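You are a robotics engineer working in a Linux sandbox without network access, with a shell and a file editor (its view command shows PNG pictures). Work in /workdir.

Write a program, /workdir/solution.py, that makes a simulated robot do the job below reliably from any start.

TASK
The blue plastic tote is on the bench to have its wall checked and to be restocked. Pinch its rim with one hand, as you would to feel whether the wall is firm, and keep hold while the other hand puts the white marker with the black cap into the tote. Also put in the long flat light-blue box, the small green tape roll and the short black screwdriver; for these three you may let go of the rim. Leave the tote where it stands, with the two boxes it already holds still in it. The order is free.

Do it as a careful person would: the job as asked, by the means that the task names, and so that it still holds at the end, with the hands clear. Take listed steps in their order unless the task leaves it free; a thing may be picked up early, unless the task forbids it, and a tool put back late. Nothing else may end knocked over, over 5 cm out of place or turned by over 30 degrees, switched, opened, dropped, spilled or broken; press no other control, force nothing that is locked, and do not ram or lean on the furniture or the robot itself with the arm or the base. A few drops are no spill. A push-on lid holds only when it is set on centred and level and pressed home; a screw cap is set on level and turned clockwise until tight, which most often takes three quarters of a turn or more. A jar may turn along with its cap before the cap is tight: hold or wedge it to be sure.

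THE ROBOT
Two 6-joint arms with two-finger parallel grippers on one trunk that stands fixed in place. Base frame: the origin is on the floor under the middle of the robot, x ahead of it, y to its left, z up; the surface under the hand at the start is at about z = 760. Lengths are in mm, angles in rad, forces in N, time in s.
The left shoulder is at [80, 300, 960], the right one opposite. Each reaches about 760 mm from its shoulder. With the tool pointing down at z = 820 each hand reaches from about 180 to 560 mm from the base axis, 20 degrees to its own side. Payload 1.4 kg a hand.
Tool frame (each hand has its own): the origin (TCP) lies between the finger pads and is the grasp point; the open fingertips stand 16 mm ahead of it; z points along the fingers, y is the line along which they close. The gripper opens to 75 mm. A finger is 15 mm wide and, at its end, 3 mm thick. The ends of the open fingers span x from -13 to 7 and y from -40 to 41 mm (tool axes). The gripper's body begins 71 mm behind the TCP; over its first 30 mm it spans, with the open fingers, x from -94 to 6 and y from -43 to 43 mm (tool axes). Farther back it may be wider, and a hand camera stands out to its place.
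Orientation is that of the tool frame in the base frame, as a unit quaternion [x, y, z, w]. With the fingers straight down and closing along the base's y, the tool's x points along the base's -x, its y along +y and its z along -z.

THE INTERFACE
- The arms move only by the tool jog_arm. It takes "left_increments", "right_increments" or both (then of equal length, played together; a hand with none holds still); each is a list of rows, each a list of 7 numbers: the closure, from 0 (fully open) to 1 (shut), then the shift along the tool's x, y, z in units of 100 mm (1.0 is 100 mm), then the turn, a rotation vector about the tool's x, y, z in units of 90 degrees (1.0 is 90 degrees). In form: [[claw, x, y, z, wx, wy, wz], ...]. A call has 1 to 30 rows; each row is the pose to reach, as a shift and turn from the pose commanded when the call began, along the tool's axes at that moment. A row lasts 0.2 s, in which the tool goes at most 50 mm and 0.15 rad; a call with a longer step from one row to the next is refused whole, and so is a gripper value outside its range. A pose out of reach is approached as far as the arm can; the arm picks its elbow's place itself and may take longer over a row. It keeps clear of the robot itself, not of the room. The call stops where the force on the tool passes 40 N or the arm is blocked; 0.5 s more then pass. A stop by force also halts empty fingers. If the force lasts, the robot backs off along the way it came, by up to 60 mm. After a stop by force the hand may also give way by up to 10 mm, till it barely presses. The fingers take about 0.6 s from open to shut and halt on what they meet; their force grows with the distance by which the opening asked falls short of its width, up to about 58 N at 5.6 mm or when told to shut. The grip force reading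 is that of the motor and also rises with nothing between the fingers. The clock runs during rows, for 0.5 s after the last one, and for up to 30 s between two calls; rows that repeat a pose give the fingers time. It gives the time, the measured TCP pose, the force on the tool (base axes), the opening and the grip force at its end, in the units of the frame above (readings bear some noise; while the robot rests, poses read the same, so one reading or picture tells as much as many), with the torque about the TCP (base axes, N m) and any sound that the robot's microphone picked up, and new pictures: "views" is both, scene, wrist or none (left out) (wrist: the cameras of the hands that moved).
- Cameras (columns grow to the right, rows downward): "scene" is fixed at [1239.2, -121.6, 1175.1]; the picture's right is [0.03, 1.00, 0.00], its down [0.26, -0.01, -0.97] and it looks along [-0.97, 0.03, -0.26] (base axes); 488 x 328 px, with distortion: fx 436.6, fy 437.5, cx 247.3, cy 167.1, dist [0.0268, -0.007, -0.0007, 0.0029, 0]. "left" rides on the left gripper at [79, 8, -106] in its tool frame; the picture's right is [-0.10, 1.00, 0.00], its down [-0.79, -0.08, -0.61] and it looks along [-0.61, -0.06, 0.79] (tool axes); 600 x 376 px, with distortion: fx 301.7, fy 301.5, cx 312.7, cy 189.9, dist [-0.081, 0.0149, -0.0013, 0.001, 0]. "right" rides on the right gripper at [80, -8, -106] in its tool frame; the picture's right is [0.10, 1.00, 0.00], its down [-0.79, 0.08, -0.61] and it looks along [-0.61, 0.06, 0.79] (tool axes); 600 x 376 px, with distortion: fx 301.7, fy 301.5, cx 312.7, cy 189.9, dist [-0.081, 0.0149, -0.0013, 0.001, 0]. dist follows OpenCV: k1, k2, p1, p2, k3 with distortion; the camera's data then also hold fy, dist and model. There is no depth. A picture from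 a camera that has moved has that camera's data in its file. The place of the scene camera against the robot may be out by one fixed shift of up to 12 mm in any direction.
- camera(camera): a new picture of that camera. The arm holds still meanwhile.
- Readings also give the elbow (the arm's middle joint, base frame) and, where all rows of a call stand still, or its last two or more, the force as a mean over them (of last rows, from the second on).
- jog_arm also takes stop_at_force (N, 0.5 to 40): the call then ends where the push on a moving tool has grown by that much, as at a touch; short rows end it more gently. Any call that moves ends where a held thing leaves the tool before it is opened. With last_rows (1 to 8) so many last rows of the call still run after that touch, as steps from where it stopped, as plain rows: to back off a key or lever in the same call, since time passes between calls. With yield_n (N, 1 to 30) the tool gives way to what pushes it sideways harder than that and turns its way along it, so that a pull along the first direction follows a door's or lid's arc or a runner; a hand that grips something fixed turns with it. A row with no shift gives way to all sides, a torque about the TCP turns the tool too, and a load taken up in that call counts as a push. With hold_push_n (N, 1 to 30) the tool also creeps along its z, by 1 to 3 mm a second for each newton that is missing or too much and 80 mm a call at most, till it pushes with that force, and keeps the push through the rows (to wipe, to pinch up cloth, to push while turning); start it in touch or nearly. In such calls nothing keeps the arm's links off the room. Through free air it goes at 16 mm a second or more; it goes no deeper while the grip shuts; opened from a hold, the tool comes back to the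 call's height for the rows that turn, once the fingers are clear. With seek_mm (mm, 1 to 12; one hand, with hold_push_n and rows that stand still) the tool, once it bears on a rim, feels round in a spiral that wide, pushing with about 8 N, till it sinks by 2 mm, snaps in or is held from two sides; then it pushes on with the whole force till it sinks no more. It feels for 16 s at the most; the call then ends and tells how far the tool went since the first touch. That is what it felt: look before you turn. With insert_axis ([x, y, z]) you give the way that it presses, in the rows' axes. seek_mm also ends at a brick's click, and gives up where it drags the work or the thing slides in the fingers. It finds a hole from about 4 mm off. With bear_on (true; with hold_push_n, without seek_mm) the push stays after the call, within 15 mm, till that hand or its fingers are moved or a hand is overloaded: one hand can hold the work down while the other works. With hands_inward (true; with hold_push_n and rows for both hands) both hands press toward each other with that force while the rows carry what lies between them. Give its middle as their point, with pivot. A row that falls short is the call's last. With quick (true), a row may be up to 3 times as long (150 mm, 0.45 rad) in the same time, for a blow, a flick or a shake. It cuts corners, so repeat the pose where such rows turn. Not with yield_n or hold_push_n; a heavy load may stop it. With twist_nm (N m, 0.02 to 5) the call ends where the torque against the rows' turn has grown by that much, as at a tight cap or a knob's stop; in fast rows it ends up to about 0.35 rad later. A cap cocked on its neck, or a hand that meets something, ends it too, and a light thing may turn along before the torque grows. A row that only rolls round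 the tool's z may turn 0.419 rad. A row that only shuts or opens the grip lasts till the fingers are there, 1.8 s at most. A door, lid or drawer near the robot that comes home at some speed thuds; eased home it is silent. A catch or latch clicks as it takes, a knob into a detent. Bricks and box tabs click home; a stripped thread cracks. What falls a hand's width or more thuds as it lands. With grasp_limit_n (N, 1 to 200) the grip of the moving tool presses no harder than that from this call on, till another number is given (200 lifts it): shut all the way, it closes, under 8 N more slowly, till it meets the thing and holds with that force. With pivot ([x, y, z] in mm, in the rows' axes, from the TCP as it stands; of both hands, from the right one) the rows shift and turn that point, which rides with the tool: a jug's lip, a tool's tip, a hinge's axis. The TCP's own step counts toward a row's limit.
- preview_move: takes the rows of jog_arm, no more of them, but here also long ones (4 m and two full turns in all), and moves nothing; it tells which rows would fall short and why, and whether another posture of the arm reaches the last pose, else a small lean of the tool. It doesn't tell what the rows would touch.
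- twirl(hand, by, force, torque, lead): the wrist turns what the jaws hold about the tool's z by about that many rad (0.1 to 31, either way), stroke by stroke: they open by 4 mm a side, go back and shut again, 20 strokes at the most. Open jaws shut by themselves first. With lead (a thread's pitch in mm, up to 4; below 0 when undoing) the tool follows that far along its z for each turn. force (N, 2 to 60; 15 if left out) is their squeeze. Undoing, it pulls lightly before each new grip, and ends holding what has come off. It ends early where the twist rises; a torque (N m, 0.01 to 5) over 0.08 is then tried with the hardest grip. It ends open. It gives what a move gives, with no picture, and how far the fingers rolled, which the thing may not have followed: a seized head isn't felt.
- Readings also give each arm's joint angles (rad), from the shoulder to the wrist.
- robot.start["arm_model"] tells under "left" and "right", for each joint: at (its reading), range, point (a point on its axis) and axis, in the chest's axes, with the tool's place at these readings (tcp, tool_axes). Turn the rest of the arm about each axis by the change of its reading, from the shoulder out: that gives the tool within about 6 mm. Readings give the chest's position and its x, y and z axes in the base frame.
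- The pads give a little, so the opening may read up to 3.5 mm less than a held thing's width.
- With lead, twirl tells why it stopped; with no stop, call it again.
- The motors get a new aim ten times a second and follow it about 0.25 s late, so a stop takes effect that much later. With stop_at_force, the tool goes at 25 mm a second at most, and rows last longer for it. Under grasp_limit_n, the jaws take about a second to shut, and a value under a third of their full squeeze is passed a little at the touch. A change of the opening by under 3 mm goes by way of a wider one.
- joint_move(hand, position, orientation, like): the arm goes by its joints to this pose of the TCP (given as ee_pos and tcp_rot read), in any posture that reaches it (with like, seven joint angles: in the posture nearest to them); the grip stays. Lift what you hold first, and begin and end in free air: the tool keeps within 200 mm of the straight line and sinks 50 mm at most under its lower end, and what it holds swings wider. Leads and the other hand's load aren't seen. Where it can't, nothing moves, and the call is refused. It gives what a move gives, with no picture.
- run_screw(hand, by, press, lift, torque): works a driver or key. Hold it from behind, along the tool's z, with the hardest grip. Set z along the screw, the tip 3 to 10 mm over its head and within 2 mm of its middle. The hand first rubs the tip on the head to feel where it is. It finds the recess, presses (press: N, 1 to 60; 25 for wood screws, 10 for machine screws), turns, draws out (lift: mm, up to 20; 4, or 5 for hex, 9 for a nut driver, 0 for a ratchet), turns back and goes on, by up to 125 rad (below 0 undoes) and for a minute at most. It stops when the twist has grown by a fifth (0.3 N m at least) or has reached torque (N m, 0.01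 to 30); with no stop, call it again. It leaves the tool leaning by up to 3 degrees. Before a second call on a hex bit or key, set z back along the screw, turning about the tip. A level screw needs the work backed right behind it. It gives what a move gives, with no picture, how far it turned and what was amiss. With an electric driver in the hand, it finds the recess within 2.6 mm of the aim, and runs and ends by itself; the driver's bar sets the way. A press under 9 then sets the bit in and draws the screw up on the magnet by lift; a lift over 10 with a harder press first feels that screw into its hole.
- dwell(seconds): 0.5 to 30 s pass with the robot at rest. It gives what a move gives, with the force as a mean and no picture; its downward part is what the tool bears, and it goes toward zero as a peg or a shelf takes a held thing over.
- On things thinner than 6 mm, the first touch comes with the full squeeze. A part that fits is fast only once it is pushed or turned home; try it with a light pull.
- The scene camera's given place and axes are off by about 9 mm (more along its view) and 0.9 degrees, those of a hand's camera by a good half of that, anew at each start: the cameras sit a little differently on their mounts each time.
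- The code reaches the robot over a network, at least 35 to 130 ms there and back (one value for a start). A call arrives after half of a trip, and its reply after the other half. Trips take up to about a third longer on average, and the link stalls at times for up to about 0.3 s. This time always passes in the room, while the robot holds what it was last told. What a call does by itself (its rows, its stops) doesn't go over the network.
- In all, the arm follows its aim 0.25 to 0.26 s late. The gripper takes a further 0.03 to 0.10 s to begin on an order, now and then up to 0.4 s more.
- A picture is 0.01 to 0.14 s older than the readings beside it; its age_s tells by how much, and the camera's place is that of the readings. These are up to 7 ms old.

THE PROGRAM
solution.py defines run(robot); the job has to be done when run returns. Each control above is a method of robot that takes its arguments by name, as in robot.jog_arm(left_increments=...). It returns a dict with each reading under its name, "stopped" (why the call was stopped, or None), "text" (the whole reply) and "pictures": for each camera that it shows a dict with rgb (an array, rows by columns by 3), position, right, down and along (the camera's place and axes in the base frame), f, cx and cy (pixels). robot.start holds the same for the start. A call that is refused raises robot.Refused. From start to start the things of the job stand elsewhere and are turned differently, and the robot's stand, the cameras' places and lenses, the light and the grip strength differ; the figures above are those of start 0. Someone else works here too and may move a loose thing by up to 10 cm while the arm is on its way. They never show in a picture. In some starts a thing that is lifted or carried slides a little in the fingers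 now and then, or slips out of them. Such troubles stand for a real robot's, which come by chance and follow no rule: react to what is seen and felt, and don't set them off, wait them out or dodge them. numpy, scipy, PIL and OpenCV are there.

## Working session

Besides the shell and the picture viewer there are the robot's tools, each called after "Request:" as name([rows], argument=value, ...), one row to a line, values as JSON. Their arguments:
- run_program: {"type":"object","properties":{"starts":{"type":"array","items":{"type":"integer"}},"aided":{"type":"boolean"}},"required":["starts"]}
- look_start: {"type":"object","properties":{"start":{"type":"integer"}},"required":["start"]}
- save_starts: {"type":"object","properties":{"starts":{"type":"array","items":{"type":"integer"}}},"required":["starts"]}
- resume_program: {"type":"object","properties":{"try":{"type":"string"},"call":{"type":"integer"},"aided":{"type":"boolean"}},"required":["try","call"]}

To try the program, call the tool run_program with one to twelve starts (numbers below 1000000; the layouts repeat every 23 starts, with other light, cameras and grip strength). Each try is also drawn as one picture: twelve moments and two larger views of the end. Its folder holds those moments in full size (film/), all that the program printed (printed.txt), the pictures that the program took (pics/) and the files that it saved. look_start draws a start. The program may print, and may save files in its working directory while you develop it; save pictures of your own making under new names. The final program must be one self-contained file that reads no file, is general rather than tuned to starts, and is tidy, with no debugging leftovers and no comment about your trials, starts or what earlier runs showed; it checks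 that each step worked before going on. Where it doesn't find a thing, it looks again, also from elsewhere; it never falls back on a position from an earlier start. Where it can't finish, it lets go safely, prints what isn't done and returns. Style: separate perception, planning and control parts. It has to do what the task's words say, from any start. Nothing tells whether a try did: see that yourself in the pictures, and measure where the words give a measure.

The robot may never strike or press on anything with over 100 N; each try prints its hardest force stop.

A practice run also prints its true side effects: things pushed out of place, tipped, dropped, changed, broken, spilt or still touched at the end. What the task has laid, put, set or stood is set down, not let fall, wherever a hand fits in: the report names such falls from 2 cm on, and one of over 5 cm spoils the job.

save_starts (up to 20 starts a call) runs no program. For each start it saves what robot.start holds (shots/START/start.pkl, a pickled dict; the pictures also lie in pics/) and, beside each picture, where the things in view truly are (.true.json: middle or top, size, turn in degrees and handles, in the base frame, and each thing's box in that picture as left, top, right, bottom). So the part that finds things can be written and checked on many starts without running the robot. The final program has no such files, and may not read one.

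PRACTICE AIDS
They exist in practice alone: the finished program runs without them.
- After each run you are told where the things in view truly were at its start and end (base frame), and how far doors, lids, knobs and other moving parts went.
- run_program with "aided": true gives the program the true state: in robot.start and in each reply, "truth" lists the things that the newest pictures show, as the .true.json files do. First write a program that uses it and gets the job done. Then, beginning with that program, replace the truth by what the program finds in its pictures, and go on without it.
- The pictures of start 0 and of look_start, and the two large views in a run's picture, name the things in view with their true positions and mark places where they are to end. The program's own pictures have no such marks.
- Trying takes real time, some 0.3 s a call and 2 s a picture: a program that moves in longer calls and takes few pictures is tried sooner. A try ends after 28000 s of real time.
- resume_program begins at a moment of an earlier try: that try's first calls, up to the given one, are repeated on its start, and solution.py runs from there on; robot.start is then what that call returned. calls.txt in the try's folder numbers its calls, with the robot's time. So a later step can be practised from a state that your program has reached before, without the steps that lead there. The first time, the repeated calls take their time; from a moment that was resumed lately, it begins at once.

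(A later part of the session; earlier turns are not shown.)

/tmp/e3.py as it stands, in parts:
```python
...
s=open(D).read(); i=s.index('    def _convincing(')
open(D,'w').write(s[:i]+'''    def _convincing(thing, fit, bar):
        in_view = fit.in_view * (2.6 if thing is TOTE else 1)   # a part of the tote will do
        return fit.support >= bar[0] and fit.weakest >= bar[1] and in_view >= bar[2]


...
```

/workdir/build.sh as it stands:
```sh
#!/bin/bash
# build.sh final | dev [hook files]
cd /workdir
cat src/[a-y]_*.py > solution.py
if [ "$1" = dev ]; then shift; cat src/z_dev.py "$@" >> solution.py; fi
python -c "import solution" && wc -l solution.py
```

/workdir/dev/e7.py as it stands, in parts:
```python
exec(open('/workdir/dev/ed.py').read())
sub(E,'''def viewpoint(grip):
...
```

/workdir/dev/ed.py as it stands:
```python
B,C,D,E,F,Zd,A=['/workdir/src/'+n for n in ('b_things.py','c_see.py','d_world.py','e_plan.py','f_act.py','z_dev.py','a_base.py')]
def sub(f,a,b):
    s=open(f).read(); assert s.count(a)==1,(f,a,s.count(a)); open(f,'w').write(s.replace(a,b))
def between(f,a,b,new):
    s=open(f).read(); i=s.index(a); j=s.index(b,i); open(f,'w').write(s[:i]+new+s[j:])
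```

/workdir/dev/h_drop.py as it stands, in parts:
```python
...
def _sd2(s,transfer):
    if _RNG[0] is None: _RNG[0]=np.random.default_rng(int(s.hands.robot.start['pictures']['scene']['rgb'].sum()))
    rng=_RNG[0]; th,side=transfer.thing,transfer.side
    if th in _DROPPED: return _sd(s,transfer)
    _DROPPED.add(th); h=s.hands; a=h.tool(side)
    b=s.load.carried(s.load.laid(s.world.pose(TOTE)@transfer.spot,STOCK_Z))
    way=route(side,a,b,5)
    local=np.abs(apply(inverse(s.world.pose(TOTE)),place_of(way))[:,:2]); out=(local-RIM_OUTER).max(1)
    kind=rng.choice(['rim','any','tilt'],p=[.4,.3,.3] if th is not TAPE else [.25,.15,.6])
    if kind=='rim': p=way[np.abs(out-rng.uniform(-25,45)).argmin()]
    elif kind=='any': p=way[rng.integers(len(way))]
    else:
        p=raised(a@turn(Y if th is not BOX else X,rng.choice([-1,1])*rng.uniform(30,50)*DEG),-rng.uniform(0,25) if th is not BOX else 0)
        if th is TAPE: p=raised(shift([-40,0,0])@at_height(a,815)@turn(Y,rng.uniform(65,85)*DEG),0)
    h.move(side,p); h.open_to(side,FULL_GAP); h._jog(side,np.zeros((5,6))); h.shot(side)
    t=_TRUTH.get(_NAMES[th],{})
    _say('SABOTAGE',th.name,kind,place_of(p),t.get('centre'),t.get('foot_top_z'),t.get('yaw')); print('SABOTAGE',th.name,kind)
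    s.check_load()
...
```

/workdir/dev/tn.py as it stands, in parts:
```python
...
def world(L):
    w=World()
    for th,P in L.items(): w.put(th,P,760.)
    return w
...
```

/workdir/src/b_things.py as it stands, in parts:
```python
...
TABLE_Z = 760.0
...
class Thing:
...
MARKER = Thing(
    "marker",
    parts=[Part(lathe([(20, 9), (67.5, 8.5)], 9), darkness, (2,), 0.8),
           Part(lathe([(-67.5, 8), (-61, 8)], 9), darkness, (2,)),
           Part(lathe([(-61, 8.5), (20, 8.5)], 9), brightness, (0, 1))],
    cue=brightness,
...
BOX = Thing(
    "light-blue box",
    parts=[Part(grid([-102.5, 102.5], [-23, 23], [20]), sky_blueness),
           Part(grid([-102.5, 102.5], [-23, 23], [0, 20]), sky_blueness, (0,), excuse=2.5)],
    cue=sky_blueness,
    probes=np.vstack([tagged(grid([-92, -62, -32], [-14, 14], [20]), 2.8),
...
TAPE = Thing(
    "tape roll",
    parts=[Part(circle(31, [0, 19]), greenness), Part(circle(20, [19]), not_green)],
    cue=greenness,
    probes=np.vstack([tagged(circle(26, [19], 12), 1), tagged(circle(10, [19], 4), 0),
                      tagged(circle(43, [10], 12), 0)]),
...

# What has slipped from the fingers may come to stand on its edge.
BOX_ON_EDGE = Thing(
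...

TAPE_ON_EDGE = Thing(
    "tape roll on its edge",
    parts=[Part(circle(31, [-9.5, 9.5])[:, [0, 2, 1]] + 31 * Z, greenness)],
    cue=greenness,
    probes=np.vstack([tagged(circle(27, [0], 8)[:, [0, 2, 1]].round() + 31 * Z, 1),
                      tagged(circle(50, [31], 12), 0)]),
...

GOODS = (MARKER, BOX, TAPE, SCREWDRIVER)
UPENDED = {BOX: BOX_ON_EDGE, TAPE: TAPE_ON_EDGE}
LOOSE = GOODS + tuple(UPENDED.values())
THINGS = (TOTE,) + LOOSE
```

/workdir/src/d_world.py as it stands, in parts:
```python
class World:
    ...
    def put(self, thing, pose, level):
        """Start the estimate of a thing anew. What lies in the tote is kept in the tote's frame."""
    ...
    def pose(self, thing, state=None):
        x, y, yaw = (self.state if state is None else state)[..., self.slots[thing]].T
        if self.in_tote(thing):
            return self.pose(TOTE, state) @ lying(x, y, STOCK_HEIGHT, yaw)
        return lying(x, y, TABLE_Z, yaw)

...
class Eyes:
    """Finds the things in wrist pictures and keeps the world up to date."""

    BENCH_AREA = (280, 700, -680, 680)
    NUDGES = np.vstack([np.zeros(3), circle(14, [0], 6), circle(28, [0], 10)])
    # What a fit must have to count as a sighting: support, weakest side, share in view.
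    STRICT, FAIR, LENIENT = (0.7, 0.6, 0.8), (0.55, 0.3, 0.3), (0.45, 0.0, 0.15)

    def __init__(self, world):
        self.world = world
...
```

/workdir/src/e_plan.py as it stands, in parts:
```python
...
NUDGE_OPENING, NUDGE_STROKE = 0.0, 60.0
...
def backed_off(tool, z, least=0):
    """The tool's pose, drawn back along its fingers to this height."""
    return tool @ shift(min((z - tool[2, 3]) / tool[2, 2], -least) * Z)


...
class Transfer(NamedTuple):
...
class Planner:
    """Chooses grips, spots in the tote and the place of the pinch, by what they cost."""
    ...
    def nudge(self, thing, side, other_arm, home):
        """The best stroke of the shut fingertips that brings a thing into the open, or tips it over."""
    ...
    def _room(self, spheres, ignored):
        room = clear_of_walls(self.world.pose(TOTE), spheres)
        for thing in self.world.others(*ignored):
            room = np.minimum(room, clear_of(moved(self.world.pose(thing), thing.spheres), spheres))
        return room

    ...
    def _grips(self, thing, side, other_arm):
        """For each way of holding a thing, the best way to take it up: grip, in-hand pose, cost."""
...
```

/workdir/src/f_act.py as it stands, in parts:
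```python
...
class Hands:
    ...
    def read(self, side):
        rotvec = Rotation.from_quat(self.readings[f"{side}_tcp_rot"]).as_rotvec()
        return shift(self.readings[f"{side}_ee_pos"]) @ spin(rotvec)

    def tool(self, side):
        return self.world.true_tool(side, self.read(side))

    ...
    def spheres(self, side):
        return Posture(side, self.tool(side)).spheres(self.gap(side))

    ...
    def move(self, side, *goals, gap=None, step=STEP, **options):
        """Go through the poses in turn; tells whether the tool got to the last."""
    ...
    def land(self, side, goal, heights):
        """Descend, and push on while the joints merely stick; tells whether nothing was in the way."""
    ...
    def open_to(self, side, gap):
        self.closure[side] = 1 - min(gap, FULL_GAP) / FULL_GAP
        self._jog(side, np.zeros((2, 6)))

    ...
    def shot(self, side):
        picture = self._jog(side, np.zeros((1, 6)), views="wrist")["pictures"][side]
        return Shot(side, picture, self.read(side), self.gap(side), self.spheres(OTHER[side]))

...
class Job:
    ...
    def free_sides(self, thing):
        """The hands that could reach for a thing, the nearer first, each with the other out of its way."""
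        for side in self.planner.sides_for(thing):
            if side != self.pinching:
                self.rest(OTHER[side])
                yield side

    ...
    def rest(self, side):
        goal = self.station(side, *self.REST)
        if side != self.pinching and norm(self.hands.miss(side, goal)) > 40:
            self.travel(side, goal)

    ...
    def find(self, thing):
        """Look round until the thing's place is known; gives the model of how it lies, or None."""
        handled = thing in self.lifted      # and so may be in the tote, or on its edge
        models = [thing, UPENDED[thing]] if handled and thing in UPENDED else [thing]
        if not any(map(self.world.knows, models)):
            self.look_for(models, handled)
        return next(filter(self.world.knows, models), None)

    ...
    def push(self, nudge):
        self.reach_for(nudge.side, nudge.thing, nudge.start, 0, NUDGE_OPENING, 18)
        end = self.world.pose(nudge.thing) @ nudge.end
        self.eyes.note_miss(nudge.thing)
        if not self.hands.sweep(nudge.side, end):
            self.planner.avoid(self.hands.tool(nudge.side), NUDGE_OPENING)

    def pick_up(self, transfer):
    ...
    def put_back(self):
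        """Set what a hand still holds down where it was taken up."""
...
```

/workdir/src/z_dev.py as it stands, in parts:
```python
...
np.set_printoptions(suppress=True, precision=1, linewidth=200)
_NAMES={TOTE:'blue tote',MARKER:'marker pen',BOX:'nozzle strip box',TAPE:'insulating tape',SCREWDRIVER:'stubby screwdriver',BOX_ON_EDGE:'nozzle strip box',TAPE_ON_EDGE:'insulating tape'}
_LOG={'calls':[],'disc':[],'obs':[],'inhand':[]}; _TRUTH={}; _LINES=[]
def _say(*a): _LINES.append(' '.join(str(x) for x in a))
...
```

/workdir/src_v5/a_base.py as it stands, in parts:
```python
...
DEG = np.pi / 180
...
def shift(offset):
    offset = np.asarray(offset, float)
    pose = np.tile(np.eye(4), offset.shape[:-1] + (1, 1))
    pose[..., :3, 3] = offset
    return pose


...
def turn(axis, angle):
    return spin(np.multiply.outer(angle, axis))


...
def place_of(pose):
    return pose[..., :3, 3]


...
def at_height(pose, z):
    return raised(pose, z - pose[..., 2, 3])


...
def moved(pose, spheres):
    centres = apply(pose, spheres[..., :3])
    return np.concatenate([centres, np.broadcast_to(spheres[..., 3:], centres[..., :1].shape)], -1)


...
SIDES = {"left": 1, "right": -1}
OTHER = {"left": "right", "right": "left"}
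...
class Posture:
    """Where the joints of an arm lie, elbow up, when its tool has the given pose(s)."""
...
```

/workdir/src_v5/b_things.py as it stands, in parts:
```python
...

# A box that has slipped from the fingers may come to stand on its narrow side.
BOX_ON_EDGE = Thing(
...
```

```bash
cd /workdir; ls runs/010_start108 | head; grep -rl "side effects" runs/010_start108 2>/dev/null | head -3
cat > dev/h_shove.py <<'E'

def _shove(s,thing,rng):
    """push a thing toward the tote or a neighbour, and leave the world ignorant of it"""
    global NUDGE_STROKE
    before=s.world.pose(thing); conf=Planner._confinement; NUDGE_STROKE=rng.uniform(70,100)
    Planner._confinement=lambda p,th,poses,home:0.25*p._room(moved(poses,np.array([[0,0,10,th.width/2]])),[th])+rng.normal(0,1.5,np.shape(poses)[:-2])+50*(place_of(poses)[...,0]<370)
    try:
        for side in s.free_sides(thing):
            n=s.planner.nudge(thing,side,s.hands.spheres(OTHER[side]),None)
            if n:
                s.push(n); s.rest(side); s.hands.shot(side)
                t=_TRUTH.get(_NAMES[thing],{}); _say('SABOTAGE',thing.name,place_of(before),t.get('centre'),t.get('yaw')); break
    except Setback as e: _say('SABOTAGE failed',e)
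    Planner._confinement=conf; NUDGE_STROKE=60.; s.eyes.misses.clear(); s.planner.snags=np.zeros((0,4)); s.world.put(thing,before,TABLE_Z)
def _edge(s,rng):
    for side in s.free_sides(TAPE):
        g,ih,c=s.planner._grips(TAPE,side,None)
        if len(c): break
    pitch=np.arccos(-g[:,2,2])/DEG; out=np.array([Posture(side,s.world.pose(TAPE)@x).outward@(s.world.pose(TAPE)@x)[:3,2] for x in g])
    k=(c-30*out).argmin(); s.pick_up(Transfer(TAPE,side,g[k],ih[k],np.eye(4),0.)); h=s.hands; a=h.tool(side)
    p=shift([400,420*SIDES[side],0]-place_of(a)*[1,1,0])@at_height(a,850)@turn(Y,86*DEG)
    h.move(side,p); h.land(side,at_height(p,794),[20,8,0]); h.open_to(side,66); h.open_to(side,75); s.load=None
    h.move(side,backed_off(h.tool(side),900),step=10); s.rest(side); h.shot(side)
    t=_TRUTH.get(_NAMES[TAPE],{}); _say('SABOTAGE edge',pitch[k],t.get('centre'),t.get('foot_top_z'))
_survey=Job.survey
def _survey2(s):
    _survey(s); rng=np.random.default_rng(int(s.hands.robot.start['pictures']['scene']['rgb'].sum()))
    for th in THINGS[:5]: s.find(th)
    if EDGE:
        try: _edge(s,rng)
        except Setback as e: _say('SABOTAGE failed',e); s.put_back()
        return
    for th in (MARKER,BOX,GOODS[2+rng.integers(2)]): _shove(s,th,rng)
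Job.survey=_survey2
EDGE=False
E
echo "EDGE=True
Job.do=lambda s:(s.survey(),s.persist(TAPE))" > /tmp/edge.py; ./build.sh dev dev/h_shove.py /tmp/edge.py
```

```text
calls.txt
film
film.png
log.pkl
pics
printed.txt
solution.py
trace.txt
1879 solution.py
```

Request:
run_program(starts=[318,319], aided=true)

```text
start 318: the program ran to its end; ended at 144 s after 91 calls; force stops 0; side effects: insulating tape on the floor; insulating tape was dropped, not set down; insulating tape was let fall 67 cm into its place; picture: runs/027_start318/film.png
truly, at the start (base frame, mm): marker pen middle [469.0, -383.0, 769.0], turned -3.0 degrees; blue tote middle [499.0, -78.0, 804.0], turned 13.0 degrees; nozzle strip box middle [371.0, 249.0, 770.0], turned -101.0 degrees; insulating tape middle [487.0, 377.0, 769.0], turned -169.0 degrees; stubby screwdriver middle [472.0, -495.0, 776.0], turned -84.0 degrees; filter box middle [455.0, -78.0, 795.0], turned 103.0 degrees; lint-free foam pad middle [635.0, -375.0, 776.0]; tool drawer middle [480.0, 310.0, 609.0], slid to 0.0 (shut 0.0, open 340.0); swab box middle [541.0, -68.0, 795.0], turned 103.0 degrees; blue print button middle [685.0, -262.0, 788.0], slid to -0.0 (shut 0.0, open 4.0); cartridge drawer middle [480.0, -140.0, 609.0], slid to 0.0 (shut 0.0, open 340.0); ink cartridge middle [727.0, 210.0, 835.0], turned -90.0 degrees; proof printer power switch middle [750.0, -262.0, 790.0], turned to 90.0 degrees (shut 0.0, open 90.0); bench scale tare button middle [634.0, -575.0, 779.0], slid to -0.0 (shut 0.0, open 2.0); proof head middle [792.0, 210.0, 865.0], slid to 0.0 (shut 0.0, open 350.0); bench scale middle [720.0, -520.0, 769.0], turned -90.0 degrees
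truly, at the end (base frame, mm): marker pen middle [469.0, -383.0, 769.0], turned -3.0 degrees; blue tote middle [499.0, -78.0, 804.0], turned 13.0 degrees; nozzle strip box middle [369.0, 231.0, 770.0], turned -100.0 degrees; stubby screwdriver middle [472.0, -495.0, 776.0], turned -84.0 degrees; filter box middle [455.0, -78.0, 795.0], turned 103.0 degrees; lint-free foam pad middle [635.0, -375.0, 776.0]; swab box middle [541.0, -68.0, 795.0], turned 103.0 degrees; tool drawer middle [480.0, 310.0, 609.0], slid to 0.0 (shut 0.0, open 340.0); blue print button middle [685.0, -262.0, 788.0], slid to -0.0 (shut 0.0, open 4.0)
truly, parts that move: tool drawer slides from 0 (shut) to 340 (open) mm: 0 at the start, 0 to 0 on the way, 0 at the end; blue print button slides from 0 (shut) to 4 (open) mm: -0 at the start, -0 to -0 on the way, -0 at the end; cartridge drawer slides from 0 (shut) to 340 (open) mm: 0 at the start, 0 to 0 on the way, 0 at the end; proof printer power switch turns from 0 (shut) to 90 (open) degrees: 90 at the start, 90 to 90 on the way, 90 at the end; bench scale tare button slides from 0 (shut) to 2 (open) mm: -0 at the start, -0 to -0 on the way, -0 at the end; proof head slides from 0 (shut) to 350 (open) mm: 0 at the start, 0 to 0 on the way, 0 at the end; tape drawer slides from 0 (shut) to 340 (open) mm: 0 at the start, 0 to 0 on the way, 0 at the end
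Not done: the marker wasn't put into the tote.
Not done: the light-blue box wasn't put into the tote.
Not done: the tape roll wasn't put into the tote.
Not done: the screwdriver wasn't put into the tote.

start 319: the program ran to its end; ended at 170 s after 106 calls; force stops 0; side effects: insulating tape on the floor; picture: runs/027_start319/film.png
truly, at the start (base frame, mm): marker pen middle [494.0, -205.0, 769.0], turned -11.0 degrees; blue tote middle [416.0, -35.0, 804.0], turned -89.0 degrees; nozzle strip box middle [490.0, 268.0, 770.0], turned 75.0 degrees; insulating tape middle [335.0, 346.0, 769.0], turned -121.0 degrees; stubby screwdriver middle [503.0, -455.0, 776.0], turned -109.0 degrees; lint-free foam pad middle [585.0, -325.0, 776.0]; swab box middle [417.0, -78.0, 795.0], turned 1.0 degrees; blue print button middle [635.0, -212.0, 788.0], slid to -0.0 (shut 0.0, open 4.0); ink cartridge middle [677.0, 260.0, 835.0], turned -90.0 degrees; filter box middle [425.0, 8.0, 795.0], turned 1.0 degrees; bench scale tare button middle [584.0, -525.0, 779.0], slid to -0.0 (shut 0.0, open 2.0); proof printer power switch middle [700.0, -212.0, 790.0], turned to 90.0 degrees (shut 0.0, open 90.0); lab beaker middle [720.0, -330.0, 807.0], turned -90.0 degrees; bench scale middle [670.0, -470.0, 769.0], turned -90.0 degrees; proof head middle [742.0, 260.0, 865.0], slid to 0.0 (shut 0.0, open 350.0); rubber stamp middle [580.0, -615.0, 799.0], turned -90.0 degrees
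truly, at the end (base frame, mm): marker pen middle [494.0, -205.0, 769.0], turned -11.0 degrees; blue tote middle [416.0, -35.0, 804.0], turned -89.0 degrees; nozzle strip box middle [490.0, 268.0, 770.0], turned 75.0 degrees; stubby screwdriver middle [503.0, -455.0, 776.0], turned -109.0 degrees; swab box middle [417.0, -78.0, 795.0], turned 1.0 degrees; lint-free foam pad middle [585.0, -325.0, 776.0]; filter box middle [425.0, 8.0, 795.0], turned 1.0 degrees; tool drawer middle [430.0, 360.0, 609.0], slid to 0.0 (shut 0.0, open 340.0); bench scale tare button middle [584.0, -525.0, 779.0], slid to -0.0 (shut 0.0, open 2.0); blue print button middle [635.0, -212.0, 788.0], slid to -0.0 (shut 0.0, open 4.0); ink cartridge middle [677.0, 260.0, 835.0], turned -90.0 degrees
truly, parts that move: blue print button slides from 0 (shut) to 4 (open) mm: -0 at the start, -0 to -0 on the way, -0 at the end; bench scale tare button slides from 0 (shut) to 2 (open) mm: -0 at the start, -0 to -0 on the way, -0 at the end; proof printer power switch turns from 0 (shut) to 90 (open) degrees: 90 at the start, 90 to 90 on the way, 90 at the end; proof head slides from 0 (shut) to 350 (open) mm: 0 at the start, 0 to 0 on the way, 0 at the end; tool drawer slides from 0 (shut) to 340 (open) mm: 0 at the start, 0 to 0 on the way, 0 at the end; cartridge drawer slides from 0 (shut) to 340 (open) mm: 0 at the start, 0 to 0 on the way, 0 at the end; tape drawer slides from 0 (shut) to 340 (open) mm: 0 at the start, 0 to 0 on the way, 0 at the end
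Not done: the marker wasn't put into the tote.
Not done: the light-blue box wasn't put into the tote.
Not done: the tape roll wasn't put into the tote.
Not done: the screwdriver wasn't put into the tote.
```

```bash
cd /workdir; cat > /tmp/e.py <<'E'
exec(open('/workdir/dev/ed.py').read())
between(B,"TAPE_ON_EDGE = Thing(","GOODS = (MARKER","")
sub(B,", TAPE: TAPE_ON_EDGE}","}")
sub(B,"# What has slipped from the fingers may come to stand on its edge.","# A box that has slipped from the fingers may come to stand on its narrow side.")
sub(Zd,",TAPE_ON_EDGE:'insulating tape'}","}")
E
python /tmp/e.py; ./build.sh dev dev/h_shove.py
```

```text
1867 solution.py
```

Request:
run_program(starts=[320,321,322,323,324,325,326,327], aided=true)

```text
start 320: the program ran to its end; ended at 371 s after 231 calls; force stops 0; side effects: none; picture: runs/028_start320/film.png
truly, at the start (base frame, mm): marker pen middle [414.0, -228.0, 769.0], turned 151.0 degrees; blue tote middle [432.0, -3.0, 804.0], turned -19.0 degrees; nozzle strip box middle [512.0, 322.0, 770.0], turned 99.0 degrees; insulating tape middle [386.0, 483.0, 769.0], turned -134.0 degrees; stubby screwdriver middle [466.0, -355.0, 776.0], turned 36.0 degrees; lint-free foam pad middle [635.0, -275.0, 776.0]; filter box middle [395.0, 21.0, 795.0], turned 71.0 degrees; swab box middle [473.0, -17.0, 795.0], turned 71.0 degrees; ink cartridge middle [727.0, 310.0, 835.0], turned -90.0 degrees; blue print button middle [685.0, -162.0, 788.0], slid to -0.0 (shut 0.0, open 4.0); bench scale middle [720.0, -420.0, 769.0], turned -90.0 degrees; rubber stamp middle [630.0, -565.0, 799.0], turned -90.0 degrees; lab beaker middle [770.0, -280.0, 807.0], turned -90.0 degrees; cartridge drawer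 middle [480.0, -40.0, 609.0], slid to 0.0 (shut 0.0, open 340.0); proof printer power switch middle [750.0, -162.0, 790.0], turned to 90.0 degrees (shut 0.0, open 90.0); proof head middle [792.0, 310.0, 865.0], slid to 0.0 (shut 0.0, open 350.0)
truly, at the end (base frame, mm): marker pen middle [424.0, -23.0, 835.0], turned -109.0 degrees; blue tote middle [432.0, -4.0, 804.0], turned -19.0 degrees; nozzle strip box middle [386.0, 12.0, 836.0], turned -109.0 degrees; insulating tape middle [500.0, 41.0, 835.0], turned -154.0 degrees; stubby screwdriver middle [467.0, -64.0, 842.0], turned 73.0 degrees; filter box middle [394.0, 19.0, 795.0], turned 71.0 degrees; lint-free foam pad middle [635.0, -275.0, 776.0]; swab box middle [472.0, -18.0, 795.0], turned 71.0 degrees; tool drawer middle [480.0, 410.0, 609.0], slid to 0.0 (shut 0.0, open 340.0); bench scale tare button middle [634.0, -475.0, 779.0], slid to -0.0 (shut 0.0, open 2.0)
truly, parts that move: blue print button slides from 0 (shut) to 4 (open) mm: -0 at the start, -0 to -0 on the way, -0 at the end; cartridge drawer slides from 0 (shut) to 340 (open) mm: 0 at the start, 0 to 0 on the way, 0 at the end; proof printer power switch turns from 0 (shut) to 90 (open) degrees: 90 at the start, 90 to 90 on the way, 90 at the end; proof head slides from 0 (shut) to 350 (open) mm: 0 at the start, 0 to 0 on the way, 0 at the end; tape drawer slides from 0 (shut) to 340 (open) mm: 0 at the start, 0 to 0 on the way, 0 at the end; bench scale tare button slides from 0 (shut) to 2 (open) mm: -0 at the start, -0 to -0 on the way, -0 at the end; tool drawer slides from 0 (shut) to 340 (open) mm: 0 at the start, 0 to 0 on the way, 0 at the end
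marker: the marker isn't seen where it was
marker: it had to be pushed clear
light-blue box: the light-blue box isn't seen where it was
screwdriver: the screwdriver isn't seen where it was
The marker is in the tote.
The light-blue box is in the tote.
The tape roll is in the tote.
The screwdriver is in the tote.

start 321: the program ran to its end; ended at 412 s after 249 calls; force stops 0; side effects: none; picture: runs/028_start321/film.png
truly, at the start (base frame, mm): marker pen middle [400.0, -180.0, 769.0], turned -8.0 degrees; blue tote middle [417.0, 16.0, 804.0], turned -14.0 degrees; nozzle strip box middle [531.0, 397.0, 770.0], turned -67.0 degrees; insulating tape middle [413.0, 378.0, 769.0], turned -76.0 degrees; stubby screwdriver middle [461.0, -363.0, 776.0], turned -104.0 degrees; lint-free foam pad middle [635.0, -275.0, 776.0]; filter box middle [378.0, 36.0, 795.0], turned 76.0 degrees; bench scale tare button middle [634.0, -475.0, 779.0], slid to -0.0 (shut 0.0, open 2.0); swab box middle [459.0, 5.0, 795.0], turned 76.0 degrees; blue print button middle [685.0, -162.0, 788.0], slid to -0.0 (shut 0.0, open 4.0); ink cartridge middle [727.0, 310.0, 835.0], turned -90.0 degrees; bench scale middle [720.0, -420.0, 769.0], turned -90.0 degrees; rubber stamp middle [630.0, -565.0, 799.0], turned -90.0 degrees; lab beaker middle [770.0, -280.0, 807.0], turned -90.0 degrees; cartridge drawer middle [480.0, -40.0, 609.0], slid to 0.0 (shut 0.0, open 340.0); proof printer power switch middle [750.0, -162.0, 790.0], turned to 90.0 degrees (shut 0.0, open 90.0)
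truly, at the end (base frame, mm): marker pen middle [411.0, -2.0, 834.0], turned 76.0 degrees; blue tote middle [417.0, 16.0, 804.0], turned -14.0 degrees; nozzle strip box middle [368.0, 28.0, 836.0], turned 76.0 degrees; insulating tape middle [480.0, 67.0, 835.0], turned -89.0 degrees; stubby screwdriver middle [455.0, -38.0, 840.0], turned -96.0 degrees; filter box middle [377.0, 36.0, 795.0], turned 76.0 degrees; lint-free foam pad middle [635.0, -275.0, 776.0]; swab box middle [459.0, 5.0, 795.0], turned 76.0 degrees; bench scale tare button middle [634.0, -475.0, 779.0], slid to -0.0 (shut 0.0, open 2.0)
truly, parts that move: bench scale tare button slides from 0 (shut) to 2 (open) mm: -0 at the start, -0 to -0 on the way, -0 at the end; blue print button slides from 0 (shut) to 4 (open) mm: -0 at the start, -0 to -0 on the way, -0 at the end; cartridge drawer slides from 0 (shut) to 340 (open) mm: 0 at the start, 0 to 0 on the way, 0 at the end; proof printer power switch turns from 0 (shut) to 90 (open) degrees: 90 at the start, 90 to 90 on the way, 90 at the end; tape drawer slides from 0 (shut) to 340 (open) mm: 0 at the start, 0 to 0 on the way, 0 at the end; tool drawer slides from 0 (shut) to 340 (open) mm: 0 at the start, 0 to 0 on the way, 0 at the end; proof head slides from 0 (shut) to 350 (open) mm: 0 at the start, 0 to 0 on the way, 0 at the end
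marker: the marker isn't seen where it was
light-blue box: the light-blue box isn't seen where it was
screwdriver: the screwdriver isn't seen where it was
screwdriver: it has slipped out of the fingers
screwdriver: it has slipped out of the fingers
The marker is in the tote.
The light-blue box is in the tote.
The tape roll is in the tote.
The screwdriver is in the tote.

start 322: the program ran to its end; ended at 398 s after 236 calls; force stops 0; side effects: none; picture: runs/028_start322/film.png
truly, at the start (base frame, mm): marker pen middle [432.0, -302.0, 769.0], turned 20.0 degrees; blue tote middle [455.0, -116.0, 804.0], turned 77.0 degrees; nozzle strip box middle [526.0, 177.0, 770.0], turned 100.0 degrees; insulating tape middle [405.0, 265.0, 769.0], turned -84.0 degrees; stubby screwdriver middle [498.0, -407.0, 776.0], turned -164.0 degrees; filter box middle [435.0, -156.0, 795.0], turned 167.0 degrees; swab box middle [465.0, -74.0, 795.0], turned 167.0 degrees; lint-free foam pad middle [635.0, -375.0, 776.0]; blue print button middle [685.0, -262.0, 788.0], slid to -0.0 (shut 0.0, open 4.0); cartridge drawer middle [480.0, -140.0, 609.0], slid to 0.0 (shut 0.0, open 340.0); ink cartridge middle [727.0, 210.0, 835.0], turned -90.0 degrees; proof printer power switch middle [750.0, -262.0, 790.0], turned to 90.0 degrees (shut 0.0, open 90.0); bench scale tare button middle [634.0, -575.0, 779.0], slid to -0.0 (shut 0.0, open 2.0); lab beaker middle [770.0, -380.0, 807.0], turned -90.0 degrees; bench scale middle [720.0, -520.0, 769.0], turned -90.0 degrees; proof head middle [792.0, 210.0, 865.0], slid to 0.0 (shut 0.0, open 350.0)
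truly, at the end (base frame, mm): marker pen middle [403.0, -216.0, 768.0], turned -8.0 degrees; blue tote middle [455.0, -116.0, 804.0], turned 77.0 degrees; nozzle strip box middle [460.0, -81.0, 836.0], turned -13.0 degrees; insulating tape middle [381.0, -138.0, 835.0], turned -145.0 degrees; stubby screwdriver middle [466.0, -167.0, 842.0], turned -161.0 degrees; filter box middle [435.0, -156.0, 795.0], turned 167.0 degrees; swab box middle [465.0, -75.0, 795.0], turned 167.0 degrees; lint-free foam pad middle [635.0, -375.0, 776.0]; tool drawer middle [480.0, 310.0, 609.0], slid to 0.0 (shut 0.0, open 340.0)
truly, parts that move: blue print button slides from 0 (shut) to 4 (open) mm: -0 at the start, -0 to -0 on the way, -0 at the end; cartridge drawer slides from 0 (shut) to 340 (open) mm: 0 at the start, 0 to 0 on the way, 0 at the end; proof printer power switch turns from 0 (shut) to 90 (open) degrees: 90 at the start, 90 to 90 on the way, 90 at the end; bench scale tare button slides from 0 (shut) to 2 (open) mm: -0 at the start, -0 to -0 on the way, -0 at the end; proof head slides from 0 (shut) to 350 (open) mm: 0 at the start, 0 to 0 on the way, 0 at the end; tape drawer slides from 0 (shut) to 340 (open) mm: 0 at the start, 0 to 0 on the way, 0 at the end; tool drawer slides from 0 (shut) to 340 (open) mm: 0 at the start, 0 to 0 on the way, 0 at the end
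marker: the marker isn't seen where it was
marker: there is no way to take it up and bring it into the tote
marker: no place on the rim leaves room for the other hand
marker: no place on the rim leaves room for the other hand
light-blue box: the light-blue box isn't seen where it was
tape roll: the tape roll isn't seen where it was
marker: no place on the rim leaves room for the other hand
marker: no place on the rim leaves room for the other hand
marker: no place on the rim leaves room for the other hand
Not done: the marker wasn't put into the tote.
The light-blue box is in the tote.
The tape roll is in the tote.
The screwdriver is in the tote.

start 323: the program ran to its end; ended at 388 s after 242 calls; force stops 0; side effects: none; picture: runs/028_start323/film.png
truly, at the start (base frame, mm): marker pen middle [529.0, -230.0, 769.0], turned -10.0 degrees; blue tote middle [412.0, -37.0, 804.0], turned -176.0 degrees; nozzle strip box middle [447.0, 221.0, 770.0], turned -155.0 degrees; insulating tape middle [572.0, 449.0, 769.0], turned 113.0 degrees; stubby screwdriver middle [503.0, -348.0, 776.0], turned 114.0 degrees; lint-free foam pad middle [635.0, -325.0, 776.0]; swab box middle [369.0, -40.0, 795.0], turned -86.0 degrees; filter box middle [456.0, -44.0, 795.0], turned -86.0 degrees; blue print button middle [685.0, -212.0, 788.0], slid to -0.0 (shut 0.0, open 4.0); ink cartridge middle [727.0, 260.0, 835.0], turned -90.0 degrees; cartridge drawer middle [480.0, -90.0, 609.0], slid to 0.0 (shut 0.0, open 340.0); proof printer power switch middle [750.0, -212.0, 790.0], turned to 90.0 degrees (shut 0.0, open 90.0); bench scale middle [720.0, -470.0, 769.0], turned -90.0 degrees; lab beaker middle [770.0, -330.0, 807.0], turned -90.0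 degrees; proof head middle [792.0, 260.0, 865.0], slid to 0.0 (shut 0.0, open 350.0); rubber stamp middle [630.0, -615.0, 799.0], turned -90.0 degrees
truly, at the end (base frame, mm): marker pen middle [414.0, -59.0, 833.0], turned -87.0 degrees; blue tote middle [413.0, -37.0, 804.0], turned -177.0 degrees; nozzle strip box middle [365.0, -45.0, 836.0], turned 93.0 degrees; insulating tape middle [457.0, 30.0, 835.0], turned 120.0 degrees; stubby screwdriver middle [463.0, -81.0, 842.0], turned 93.0 degrees; swab box middle [370.0, -40.0, 795.0], turned -87.0 degrees; filter box middle [456.0, -45.0, 795.0], turned -87.0 degrees; lint-free foam pad middle [635.0, -325.0, 776.0]; tool drawer middle [480.0, 360.0, 609.0], slid to 0.0 (shut 0.0, open 340.0)
truly, parts that move: blue print button slides from 0 (shut) to 4 (open) mm: -0 at the start, -0 to -0 on the way, -0 at the end; cartridge drawer slides from 0 (shut) to 340 (open) mm: 0 at the start, 0 to 0 on the way, 0 at the end; proof printer power switch turns from 0 (shut) to 90 (open) degrees: 90 at the start, 90 to 90 on the way, 90 at the end; proof head slides from 0 (shut) to 350 (open) mm: 0 at the start, 0 to 0 on the way, 0 at the end; tape drawer slides from 0 (shut) to 340 (open) mm: 0 at the start, 0 to 0 on the way, 0 at the end; tool drawer slides from 0 (shut) to 340 (open) mm: 0 at the start, 0 to 0 on the way, 0 at the end; bench scale tare button slides from 0 (shut) to 2 (open) mm: -0 at the start, -0 to -0 on the way, -0 at the end
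marker: the marker isn't seen where it was
marker: it had to be pushed clear
screwdriver: the screwdriver isn't seen where it was
The marker is in the tote.
The light-blue box is in the tote.
The tape roll is in the tote.
The screwdriver is in the tote.

start 324: the program ran to its end; ended at 336 s after 209 calls; force stops 0; side effects: none; picture: runs/028_start324/film.png
truly, at the start (base frame, mm): marker pen middle [390.0, -279.0, 769.0], turned -176.0 degrees; blue tote middle [436.0, 27.0, 804.0], turned -148.0 degrees; nozzle strip box middle [398.0, 342.0, 770.0], turned -33.0 degrees; insulating tape middle [604.0, 454.0, 769.0], turned -72.0 degrees; stubby screwdriver middle [463.0, -467.0, 776.0], turned 162.0 degrees; lint-free foam pad middle [635.0, -325.0, 776.0]; filter box middle [478.0, 41.0, 795.0], turned -58.0 degrees; swab box middle [399.0, 4.0, 795.0], turned -58.0 degrees; blue print button middle [685.0, -212.0, 788.0], slid to -0.0 (shut 0.0, open 4.0); ink cartridge middle [727.0, 260.0, 835.0], turned -90.0 degrees; bench scale tare button middle [634.0, -525.0, 779.0], slid to -0.0 (shut 0.0, open 2.0); cartridge drawer middle [480.0, -90.0, 609.0], slid to 0.0 (shut 0.0, open 340.0); proof printer power switch middle [750.0, -212.0, 790.0], turned to 90.0 degrees (shut 0.0, open 90.0); bench scale middle [720.0, -470.0, 769.0], turned -90.0 degrees; lab beaker middle [770.0, -330.0, 807.0], turned -90.0 degrees; proof head middle [792.0, 260.0, 865.0], slid to 0.0 (shut 0.0, open 350.0)
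truly, at the end (base frame, mm): marker pen middle [447.0, 10.0, 833.0], turned -57.0 degrees; blue tote middle [437.0, 27.0, 804.0], turned -148.0 degrees; nozzle strip box middle [474.0, 55.0, 836.0], turned -59.0 degrees; insulating tape middle [362.0, 58.0, 835.0], turned -50.0 degrees; stubby screwdriver middle [420.0, -38.0, 842.0], turned 121.0 degrees; swab box middle [400.0, 4.0, 795.0], turned -58.0 degrees; filter box middle [479.0, 41.0, 795.0], turned -58.0 degrees; lint-free foam pad middle [635.0, -325.0, 776.0]; tool drawer middle [480.0, 360.0, 609.0], slid to 0.0 (shut 0.0, open 340.0)
truly, parts that move: blue print button slides from 0 (shut) to 4 (open) mm: -0 at the start, -0 to -0 on the way, -0 at the end; bench scale tare button slides from 0 (shut) to 2 (open) mm: -0 at the start, -0 to -0 on the way, -0 at the end; cartridge drawer slides from 0 (shut) to 340 (open) mm: 0 at the start, 0 to 0 on the way, 0 at the end; proof printer power switch turns from 0 (shut) to 90 (open) degrees: 90 at the start, 90 to 90 on the way, 90 at the end; proof head slides from 0 (shut) to 350 (open) mm: 0 at the start, 0 to 0 on the way, 0 at the end; tape drawer slides from 0 (shut) to 340 (open) mm: 0 at the start, 0 to 0 on the way, 0 at the end; tool drawer slides from 0 (shut) to 340 (open) mm: 0 at the start, 0 to 0 on the way, 0 at the end
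marker: the marker isn't seen where it was
light-blue box: the light-blue box isn't seen where it was
screwdriver: the screwdriver isn't seen where it was
The marker is in the tote.
The light-blue box is in the tote.
The tape roll is in the tote.
The screwdriver is in the tote.

start 325: the program ran to its end; ended at 848 s after 500 calls; force stops 1, the hardest at 40 N; side effects: none; picture: runs/028_start325/film.png
truly, at the start (base frame, mm): marker pen middle [352.0, -207.0, 769.0], turned -172.0 degrees; blue tote middle [419.0, -19.0, 804.0], turned -173.0 degrees; nozzle strip box middle [357.0, 250.0, 770.0], turned 47.0 degrees; insulating tape middle [462.0, 501.0, 769.0], turned -44.0 degrees; stubby screwdriver middle [456.0, -444.0, 776.0], turned 65.0 degrees; lint-free foam pad middle [585.0, -325.0, 776.0]; blue print button middle [635.0, -212.0, 788.0], slid to -0.0 (shut 0.0, open 4.0); ink cartridge middle [677.0, 260.0, 835.0], turned -90.0 degrees; swab box middle [376.0, -24.0, 795.0], turned -83.0 degrees; filter box middle [463.0, -24.0, 795.0], turned -83.0 degrees; bench scale tare button middle [584.0, -525.0, 779.0], slid to -0.0 (shut 0.0, open 2.0); proof printer power switch middle [700.0, -212.0, 790.0], turned to 90.0 degrees (shut 0.0, open 90.0); lab beaker middle [720.0, -330.0, 807.0], turned -90.0 degrees; bench scale middle [670.0, -470.0, 769.0], turned -90.0 degrees; proof head middle [742.0, 260.0, 865.0], slid to 0.0 (shut 0.0, open 350.0); rubber stamp middle [580.0, -615.0, 799.0], turned -90.0 degrees
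truly, at the end (base frame, mm): marker pen middle [420.0, -38.0, 833.0], turned -83.0 degrees; blue tote middle [420.0, -20.0, 804.0], turned -174.0 degrees; nozzle strip box middle [388.0, 237.0, 770.0], turned 57.0 degrees; insulating tape middle [476.0, -81.0, 835.0], turned -81.0 degrees; stubby screwdriver middle [405.0, 48.0, 842.0], turned -145.0 degrees; lint-free foam pad middle [585.0, -325.0, 776.0]; swab box middle [377.0, -24.0, 795.0], turned -83.0 degrees; filter box middle [464.0, -25.0, 795.0], turned -84.0 degrees; ink cartridge middle [677.0, 260.0, 835.0], turned -90.0 degrees; bench scale tare button middle [584.0, -525.0, 779.0], slid to -0.0 (shut 0.0, open 2.0); blue print button middle [635.0, -212.0, 788.0], slid to -0.0 (shut 0.0, open 4.0)
truly, parts that move: blue print button slides from 0 (shut) to 4 (open) mm: -0 at the start, -0 to -0 on the way, -0 at the end; bench scale tare button slides from 0 (shut) to 2 (open) mm: -0 at the start, -0 to -0 on the way, -0 at the end; proof printer power switch turns from 0 (shut) to 90 (open) degrees: 90 at the start, 90 to 90 on the way, 90 at the end; proof head slides from 0 (shut) to 350 (open) mm: 0 at the start, 0 to 0 on the way, 0 at the end; tool drawer slides from 0 (shut) to 340 (open) mm: 0 at the start, 0 to 0 on the way, 0 at the end; cartridge drawer slides from 0 (shut) to 340 (open) mm: 0 at the start, 0 to 0 on the way, 0 at the end; tape drawer slides from 0 (shut) to 340 (open) mm: 0 at the start, 0 to 0 on the way, 0 at the end
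marker: the blue tote isn't seen where it was
marker: the marker isn't seen where it was
light-blue box: the light-blue box isn't seen where it was
light-blue box: it has slipped out of the fingers
light-blue box: the light-blue box lies 22 mm and 1 degrees from where it was thought to be
light-blue box: there is no way to take it up and bring it into the tote
light-blue box: the light-blue box lies 30 mm and 0 degrees from where it was thought to be
light-blue box: there is no way to take it up and bring it into the tote
tape roll: the tote isn't seen under it
screwdriver: the screwdriver isn't seen where it was
light-blue box: it had to be tipped over
light-blue box: it had to be pushed clear
light-blue box: there is no way to take it up and bring it into the tote
light-blue box: there is no way to take it up and bring it into the tote
The marker is in the tote.
Not done: the light-blue box wasn't put into the tote.
The tape roll is in the tote.
The screwdriver is in the tote.

start 326: the program ran to its end; ended at 383 s after 247 calls; force stops 0; side effects: none; picture: runs/028_start326/film.png
truly, at the start (base frame, mm): marker pen middle [443.0, -242.0, 769.0], turned -20.0 degrees; blue tote middle [482.0, -71.0, 804.0], turned 99.0 degrees; nozzle strip box middle [436.0, 256.0, 770.0], turned 149.0 degrees; insulating tape middle [583.0, 402.0, 769.0], turned -64.0 degrees; stubby screwdriver middle [397.0, -360.0, 776.0], turned -100.0 degrees; filter box middle [479.0, -115.0, 795.0], turned -171.0 degrees; lint-free foam pad middle [635.0, -325.0, 776.0]; swab box middle [475.0, -29.0, 795.0], turned -171.0 degrees; blue print button middle [685.0, -212.0, 788.0], slid to -0.0 (shut 0.0, open 4.0); ink cartridge middle [727.0, 260.0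, 835.0], turned -90.0 degrees; bench scale tare button middle [634.0, -525.0, 779.0], slid to -0.0 (shut 0.0, open 2.0); cartridge drawer middle [480.0, -90.0, 609.0], slid to 0.0 (shut 0.0, open 340.0); proof printer power switch middle [750.0, -212.0, 790.0], turned to 90.0 degrees (shut 0.0, open 90.0); bench scale middle [720.0, -470.0, 769.0], turned -90.0 degrees; lab beaker middle [770.0, -330.0, 807.0], turned -90.0 degrees; proof head middle [792.0, 260.0, 865.0], slid to 0.0 (shut 0.0, open 350.0)
truly, at the end (base frame, mm): marker pen middle [473.0, -133.0, 834.0], turned 9.0 degrees; blue tote middle [482.0, -72.0, 804.0], turned 99.0 degrees; nozzle strip box middle [468.0, -22.0, 836.0], turned -171.0 degrees; insulating tape middle [419.0, -95.0, 835.0], turned -153.0 degrees; stubby screwdriver middle [529.0, -86.0, 842.0], turned -172.0 degrees; filter box middle [480.0, -116.0, 795.0], turned -171.0 degrees; swab box middle [475.0, -29.0, 795.0], turned -171.0 degrees; lint-free foam pad middle [635.0, -325.0, 776.0]; tool drawer middle [480.0, 360.0, 609.0], slid to 0.0 (shut 0.0, open 340.0)
truly, parts that move: blue print button slides from 0 (shut) to 4 (open) mm: -0 at the start, -0 to -0 on the way, -0 at the end; bench scale tare button slides from 0 (shut) to 2 (open) mm: -0 at the start, -0 to -0 on the way, -0 at the end; cartridge drawer slides from 0 (shut) to 340 (open) mm: 0 at the start, 0 to 0 on the way, 0 at the end; proof printer power switch turns from 0 (shut) to 90 (open) degrees: 90 at the start, 90 to 90 on the way, 90 at the end; proof head slides from 0 (shut) to 350 (open) mm: 0 at the start, 0 to 0 on the way, 0 at the end; tape drawer slides from 0 (shut) to 340 (open) mm: 0 at the start, 0 to 0 on the way, 0 at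 the end; tool drawer slides from 0 (shut) to 340 (open) mm: 0 at the start, 0 to 0 on the way, 0 at the end; cleaner spray bottle trigger turns from 0 (shut) to 20 (open) degrees: -0 at the start, -0 to -0 on the way, -0 at the end
marker: the marker lies 11 mm and 21 degrees from where it was thought to be
light-blue box: the light-blue box isn't seen where it was
screwdriver: the screwdriver isn't seen where it was
The marker is in the tote.
The light-blue box is in the tote.
The tape roll is in the tote.
The screwdriver is in the tote.

start 327: the program ran to its end; ended at 334 s after 214 calls; force stops 0; side effects: none; picture: runs/028_start327/film.png
truly, at the start (base frame, mm): marker pen middle [480.0, -250.0, 769.0], turned 0.0 degrees; blue tote middle [465.0, -39.0, 804.0], turned 154.0 degrees; nozzle strip box middle [425.0, 209.0, 770.0], turned -174.0 degrees; insulating tape middle [561.0, 440.0, 769.0], turned 171.0 degrees; stubby screwdriver middle [484.0, -457.0, 776.0], turned -31.0 degrees; lint-free foam pad middle [635.0, -325.0, 776.0]; filter box middle [499.0, -67.0, 795.0], turned -116.0 degrees; swab box middle [426.0, -20.0, 795.0], turned -116.0 degrees; blue print button middle [685.0, -212.0, 788.0], slid to -0.0 (shut 0.0, open 4.0); ink cartridge middle [727.0, 260.0, 835.0], turned -90.0 degrees; cartridge drawer middle [480.0, -90.0, 609.0], slid to 0.0 (shut 0.0, open 340.0); proof printer power switch middle [750.0, -212.0, 790.0], turned to 90.0 degrees (shut 0.0, open 90.0); bench scale middle [720.0, -470.0, 769.0], turned -90.0 degrees; lab beaker middle [770.0, -330.0, 807.0], turned -90.0 degrees; proof head middle [792.0, 260.0, 865.0], slid to 0.0 (shut 0.0, open 350.0); rubber stamp middle [630.0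, -615.0, 799.0], turned -90.0 degrees
truly, at the end (base frame, mm): marker pen middle [457.0, -55.0, 833.0], turned 65.0 degrees; blue tote middle [463.0, -45.0, 804.0], turned 155.0 degrees; nozzle strip box middle [418.0, -23.0, 836.0], turned 64.0 degrees; insulating tape middle [534.0, -8.0, 835.0], turned 133.0 degrees; stubby screwdriver middle [484.0, -106.0, 842.0], turned 67.0 degrees; filter box middle [498.0, -72.0, 795.0], turned -115.0 degrees; swab box middle [424.0, -26.0, 795.0], turned -115.0 degrees; lint-free foam pad middle [635.0, -325.0, 776.0]; tool drawer middle [480.0, 360.0, 609.0], slid to 0.0 (shut 0.0, open 340.0)
truly, parts that move: blue print button slides from 0 (shut) to 4 (open) mm: -0 at the start, -0 to -0 on the way, -0 at the end; cartridge drawer slides from 0 (shut) to 340 (open) mm: 0 at the start, 0 to 0 on the way, 0 at the end; proof printer power switch turns from 0 (shut) to 90 (open) degrees: 90 at the start, 90 to 90 on the way, 90 at the end; proof head slides from 0 (shut) to 350 (open) mm: 0 at the start, 0 to 0 on the way, 0 at the end; tape drawer slides from 0 (shut) to 340 (open) mm: 0 at the start, 0 to 0 on the way, 0 at the end; tool drawer slides from 0 (shut) to 340 (open) mm: 0 at the start, 0 to 0 on the way, 0 at the end; bench scale tare button slides from 0 (shut) to 2 (open) mm: -0 at the start, -0 to -0 on the way, -0 at the end
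marker: the marker isn't seen where it was
light-blue box: the light-blue box isn't seen where it was
tape roll: the tape roll isn't seen where it was
The marker is in the tote.
The light-blue box is in the tote.
The tape roll is in the tote.
The screwdriver is in the tote.
```

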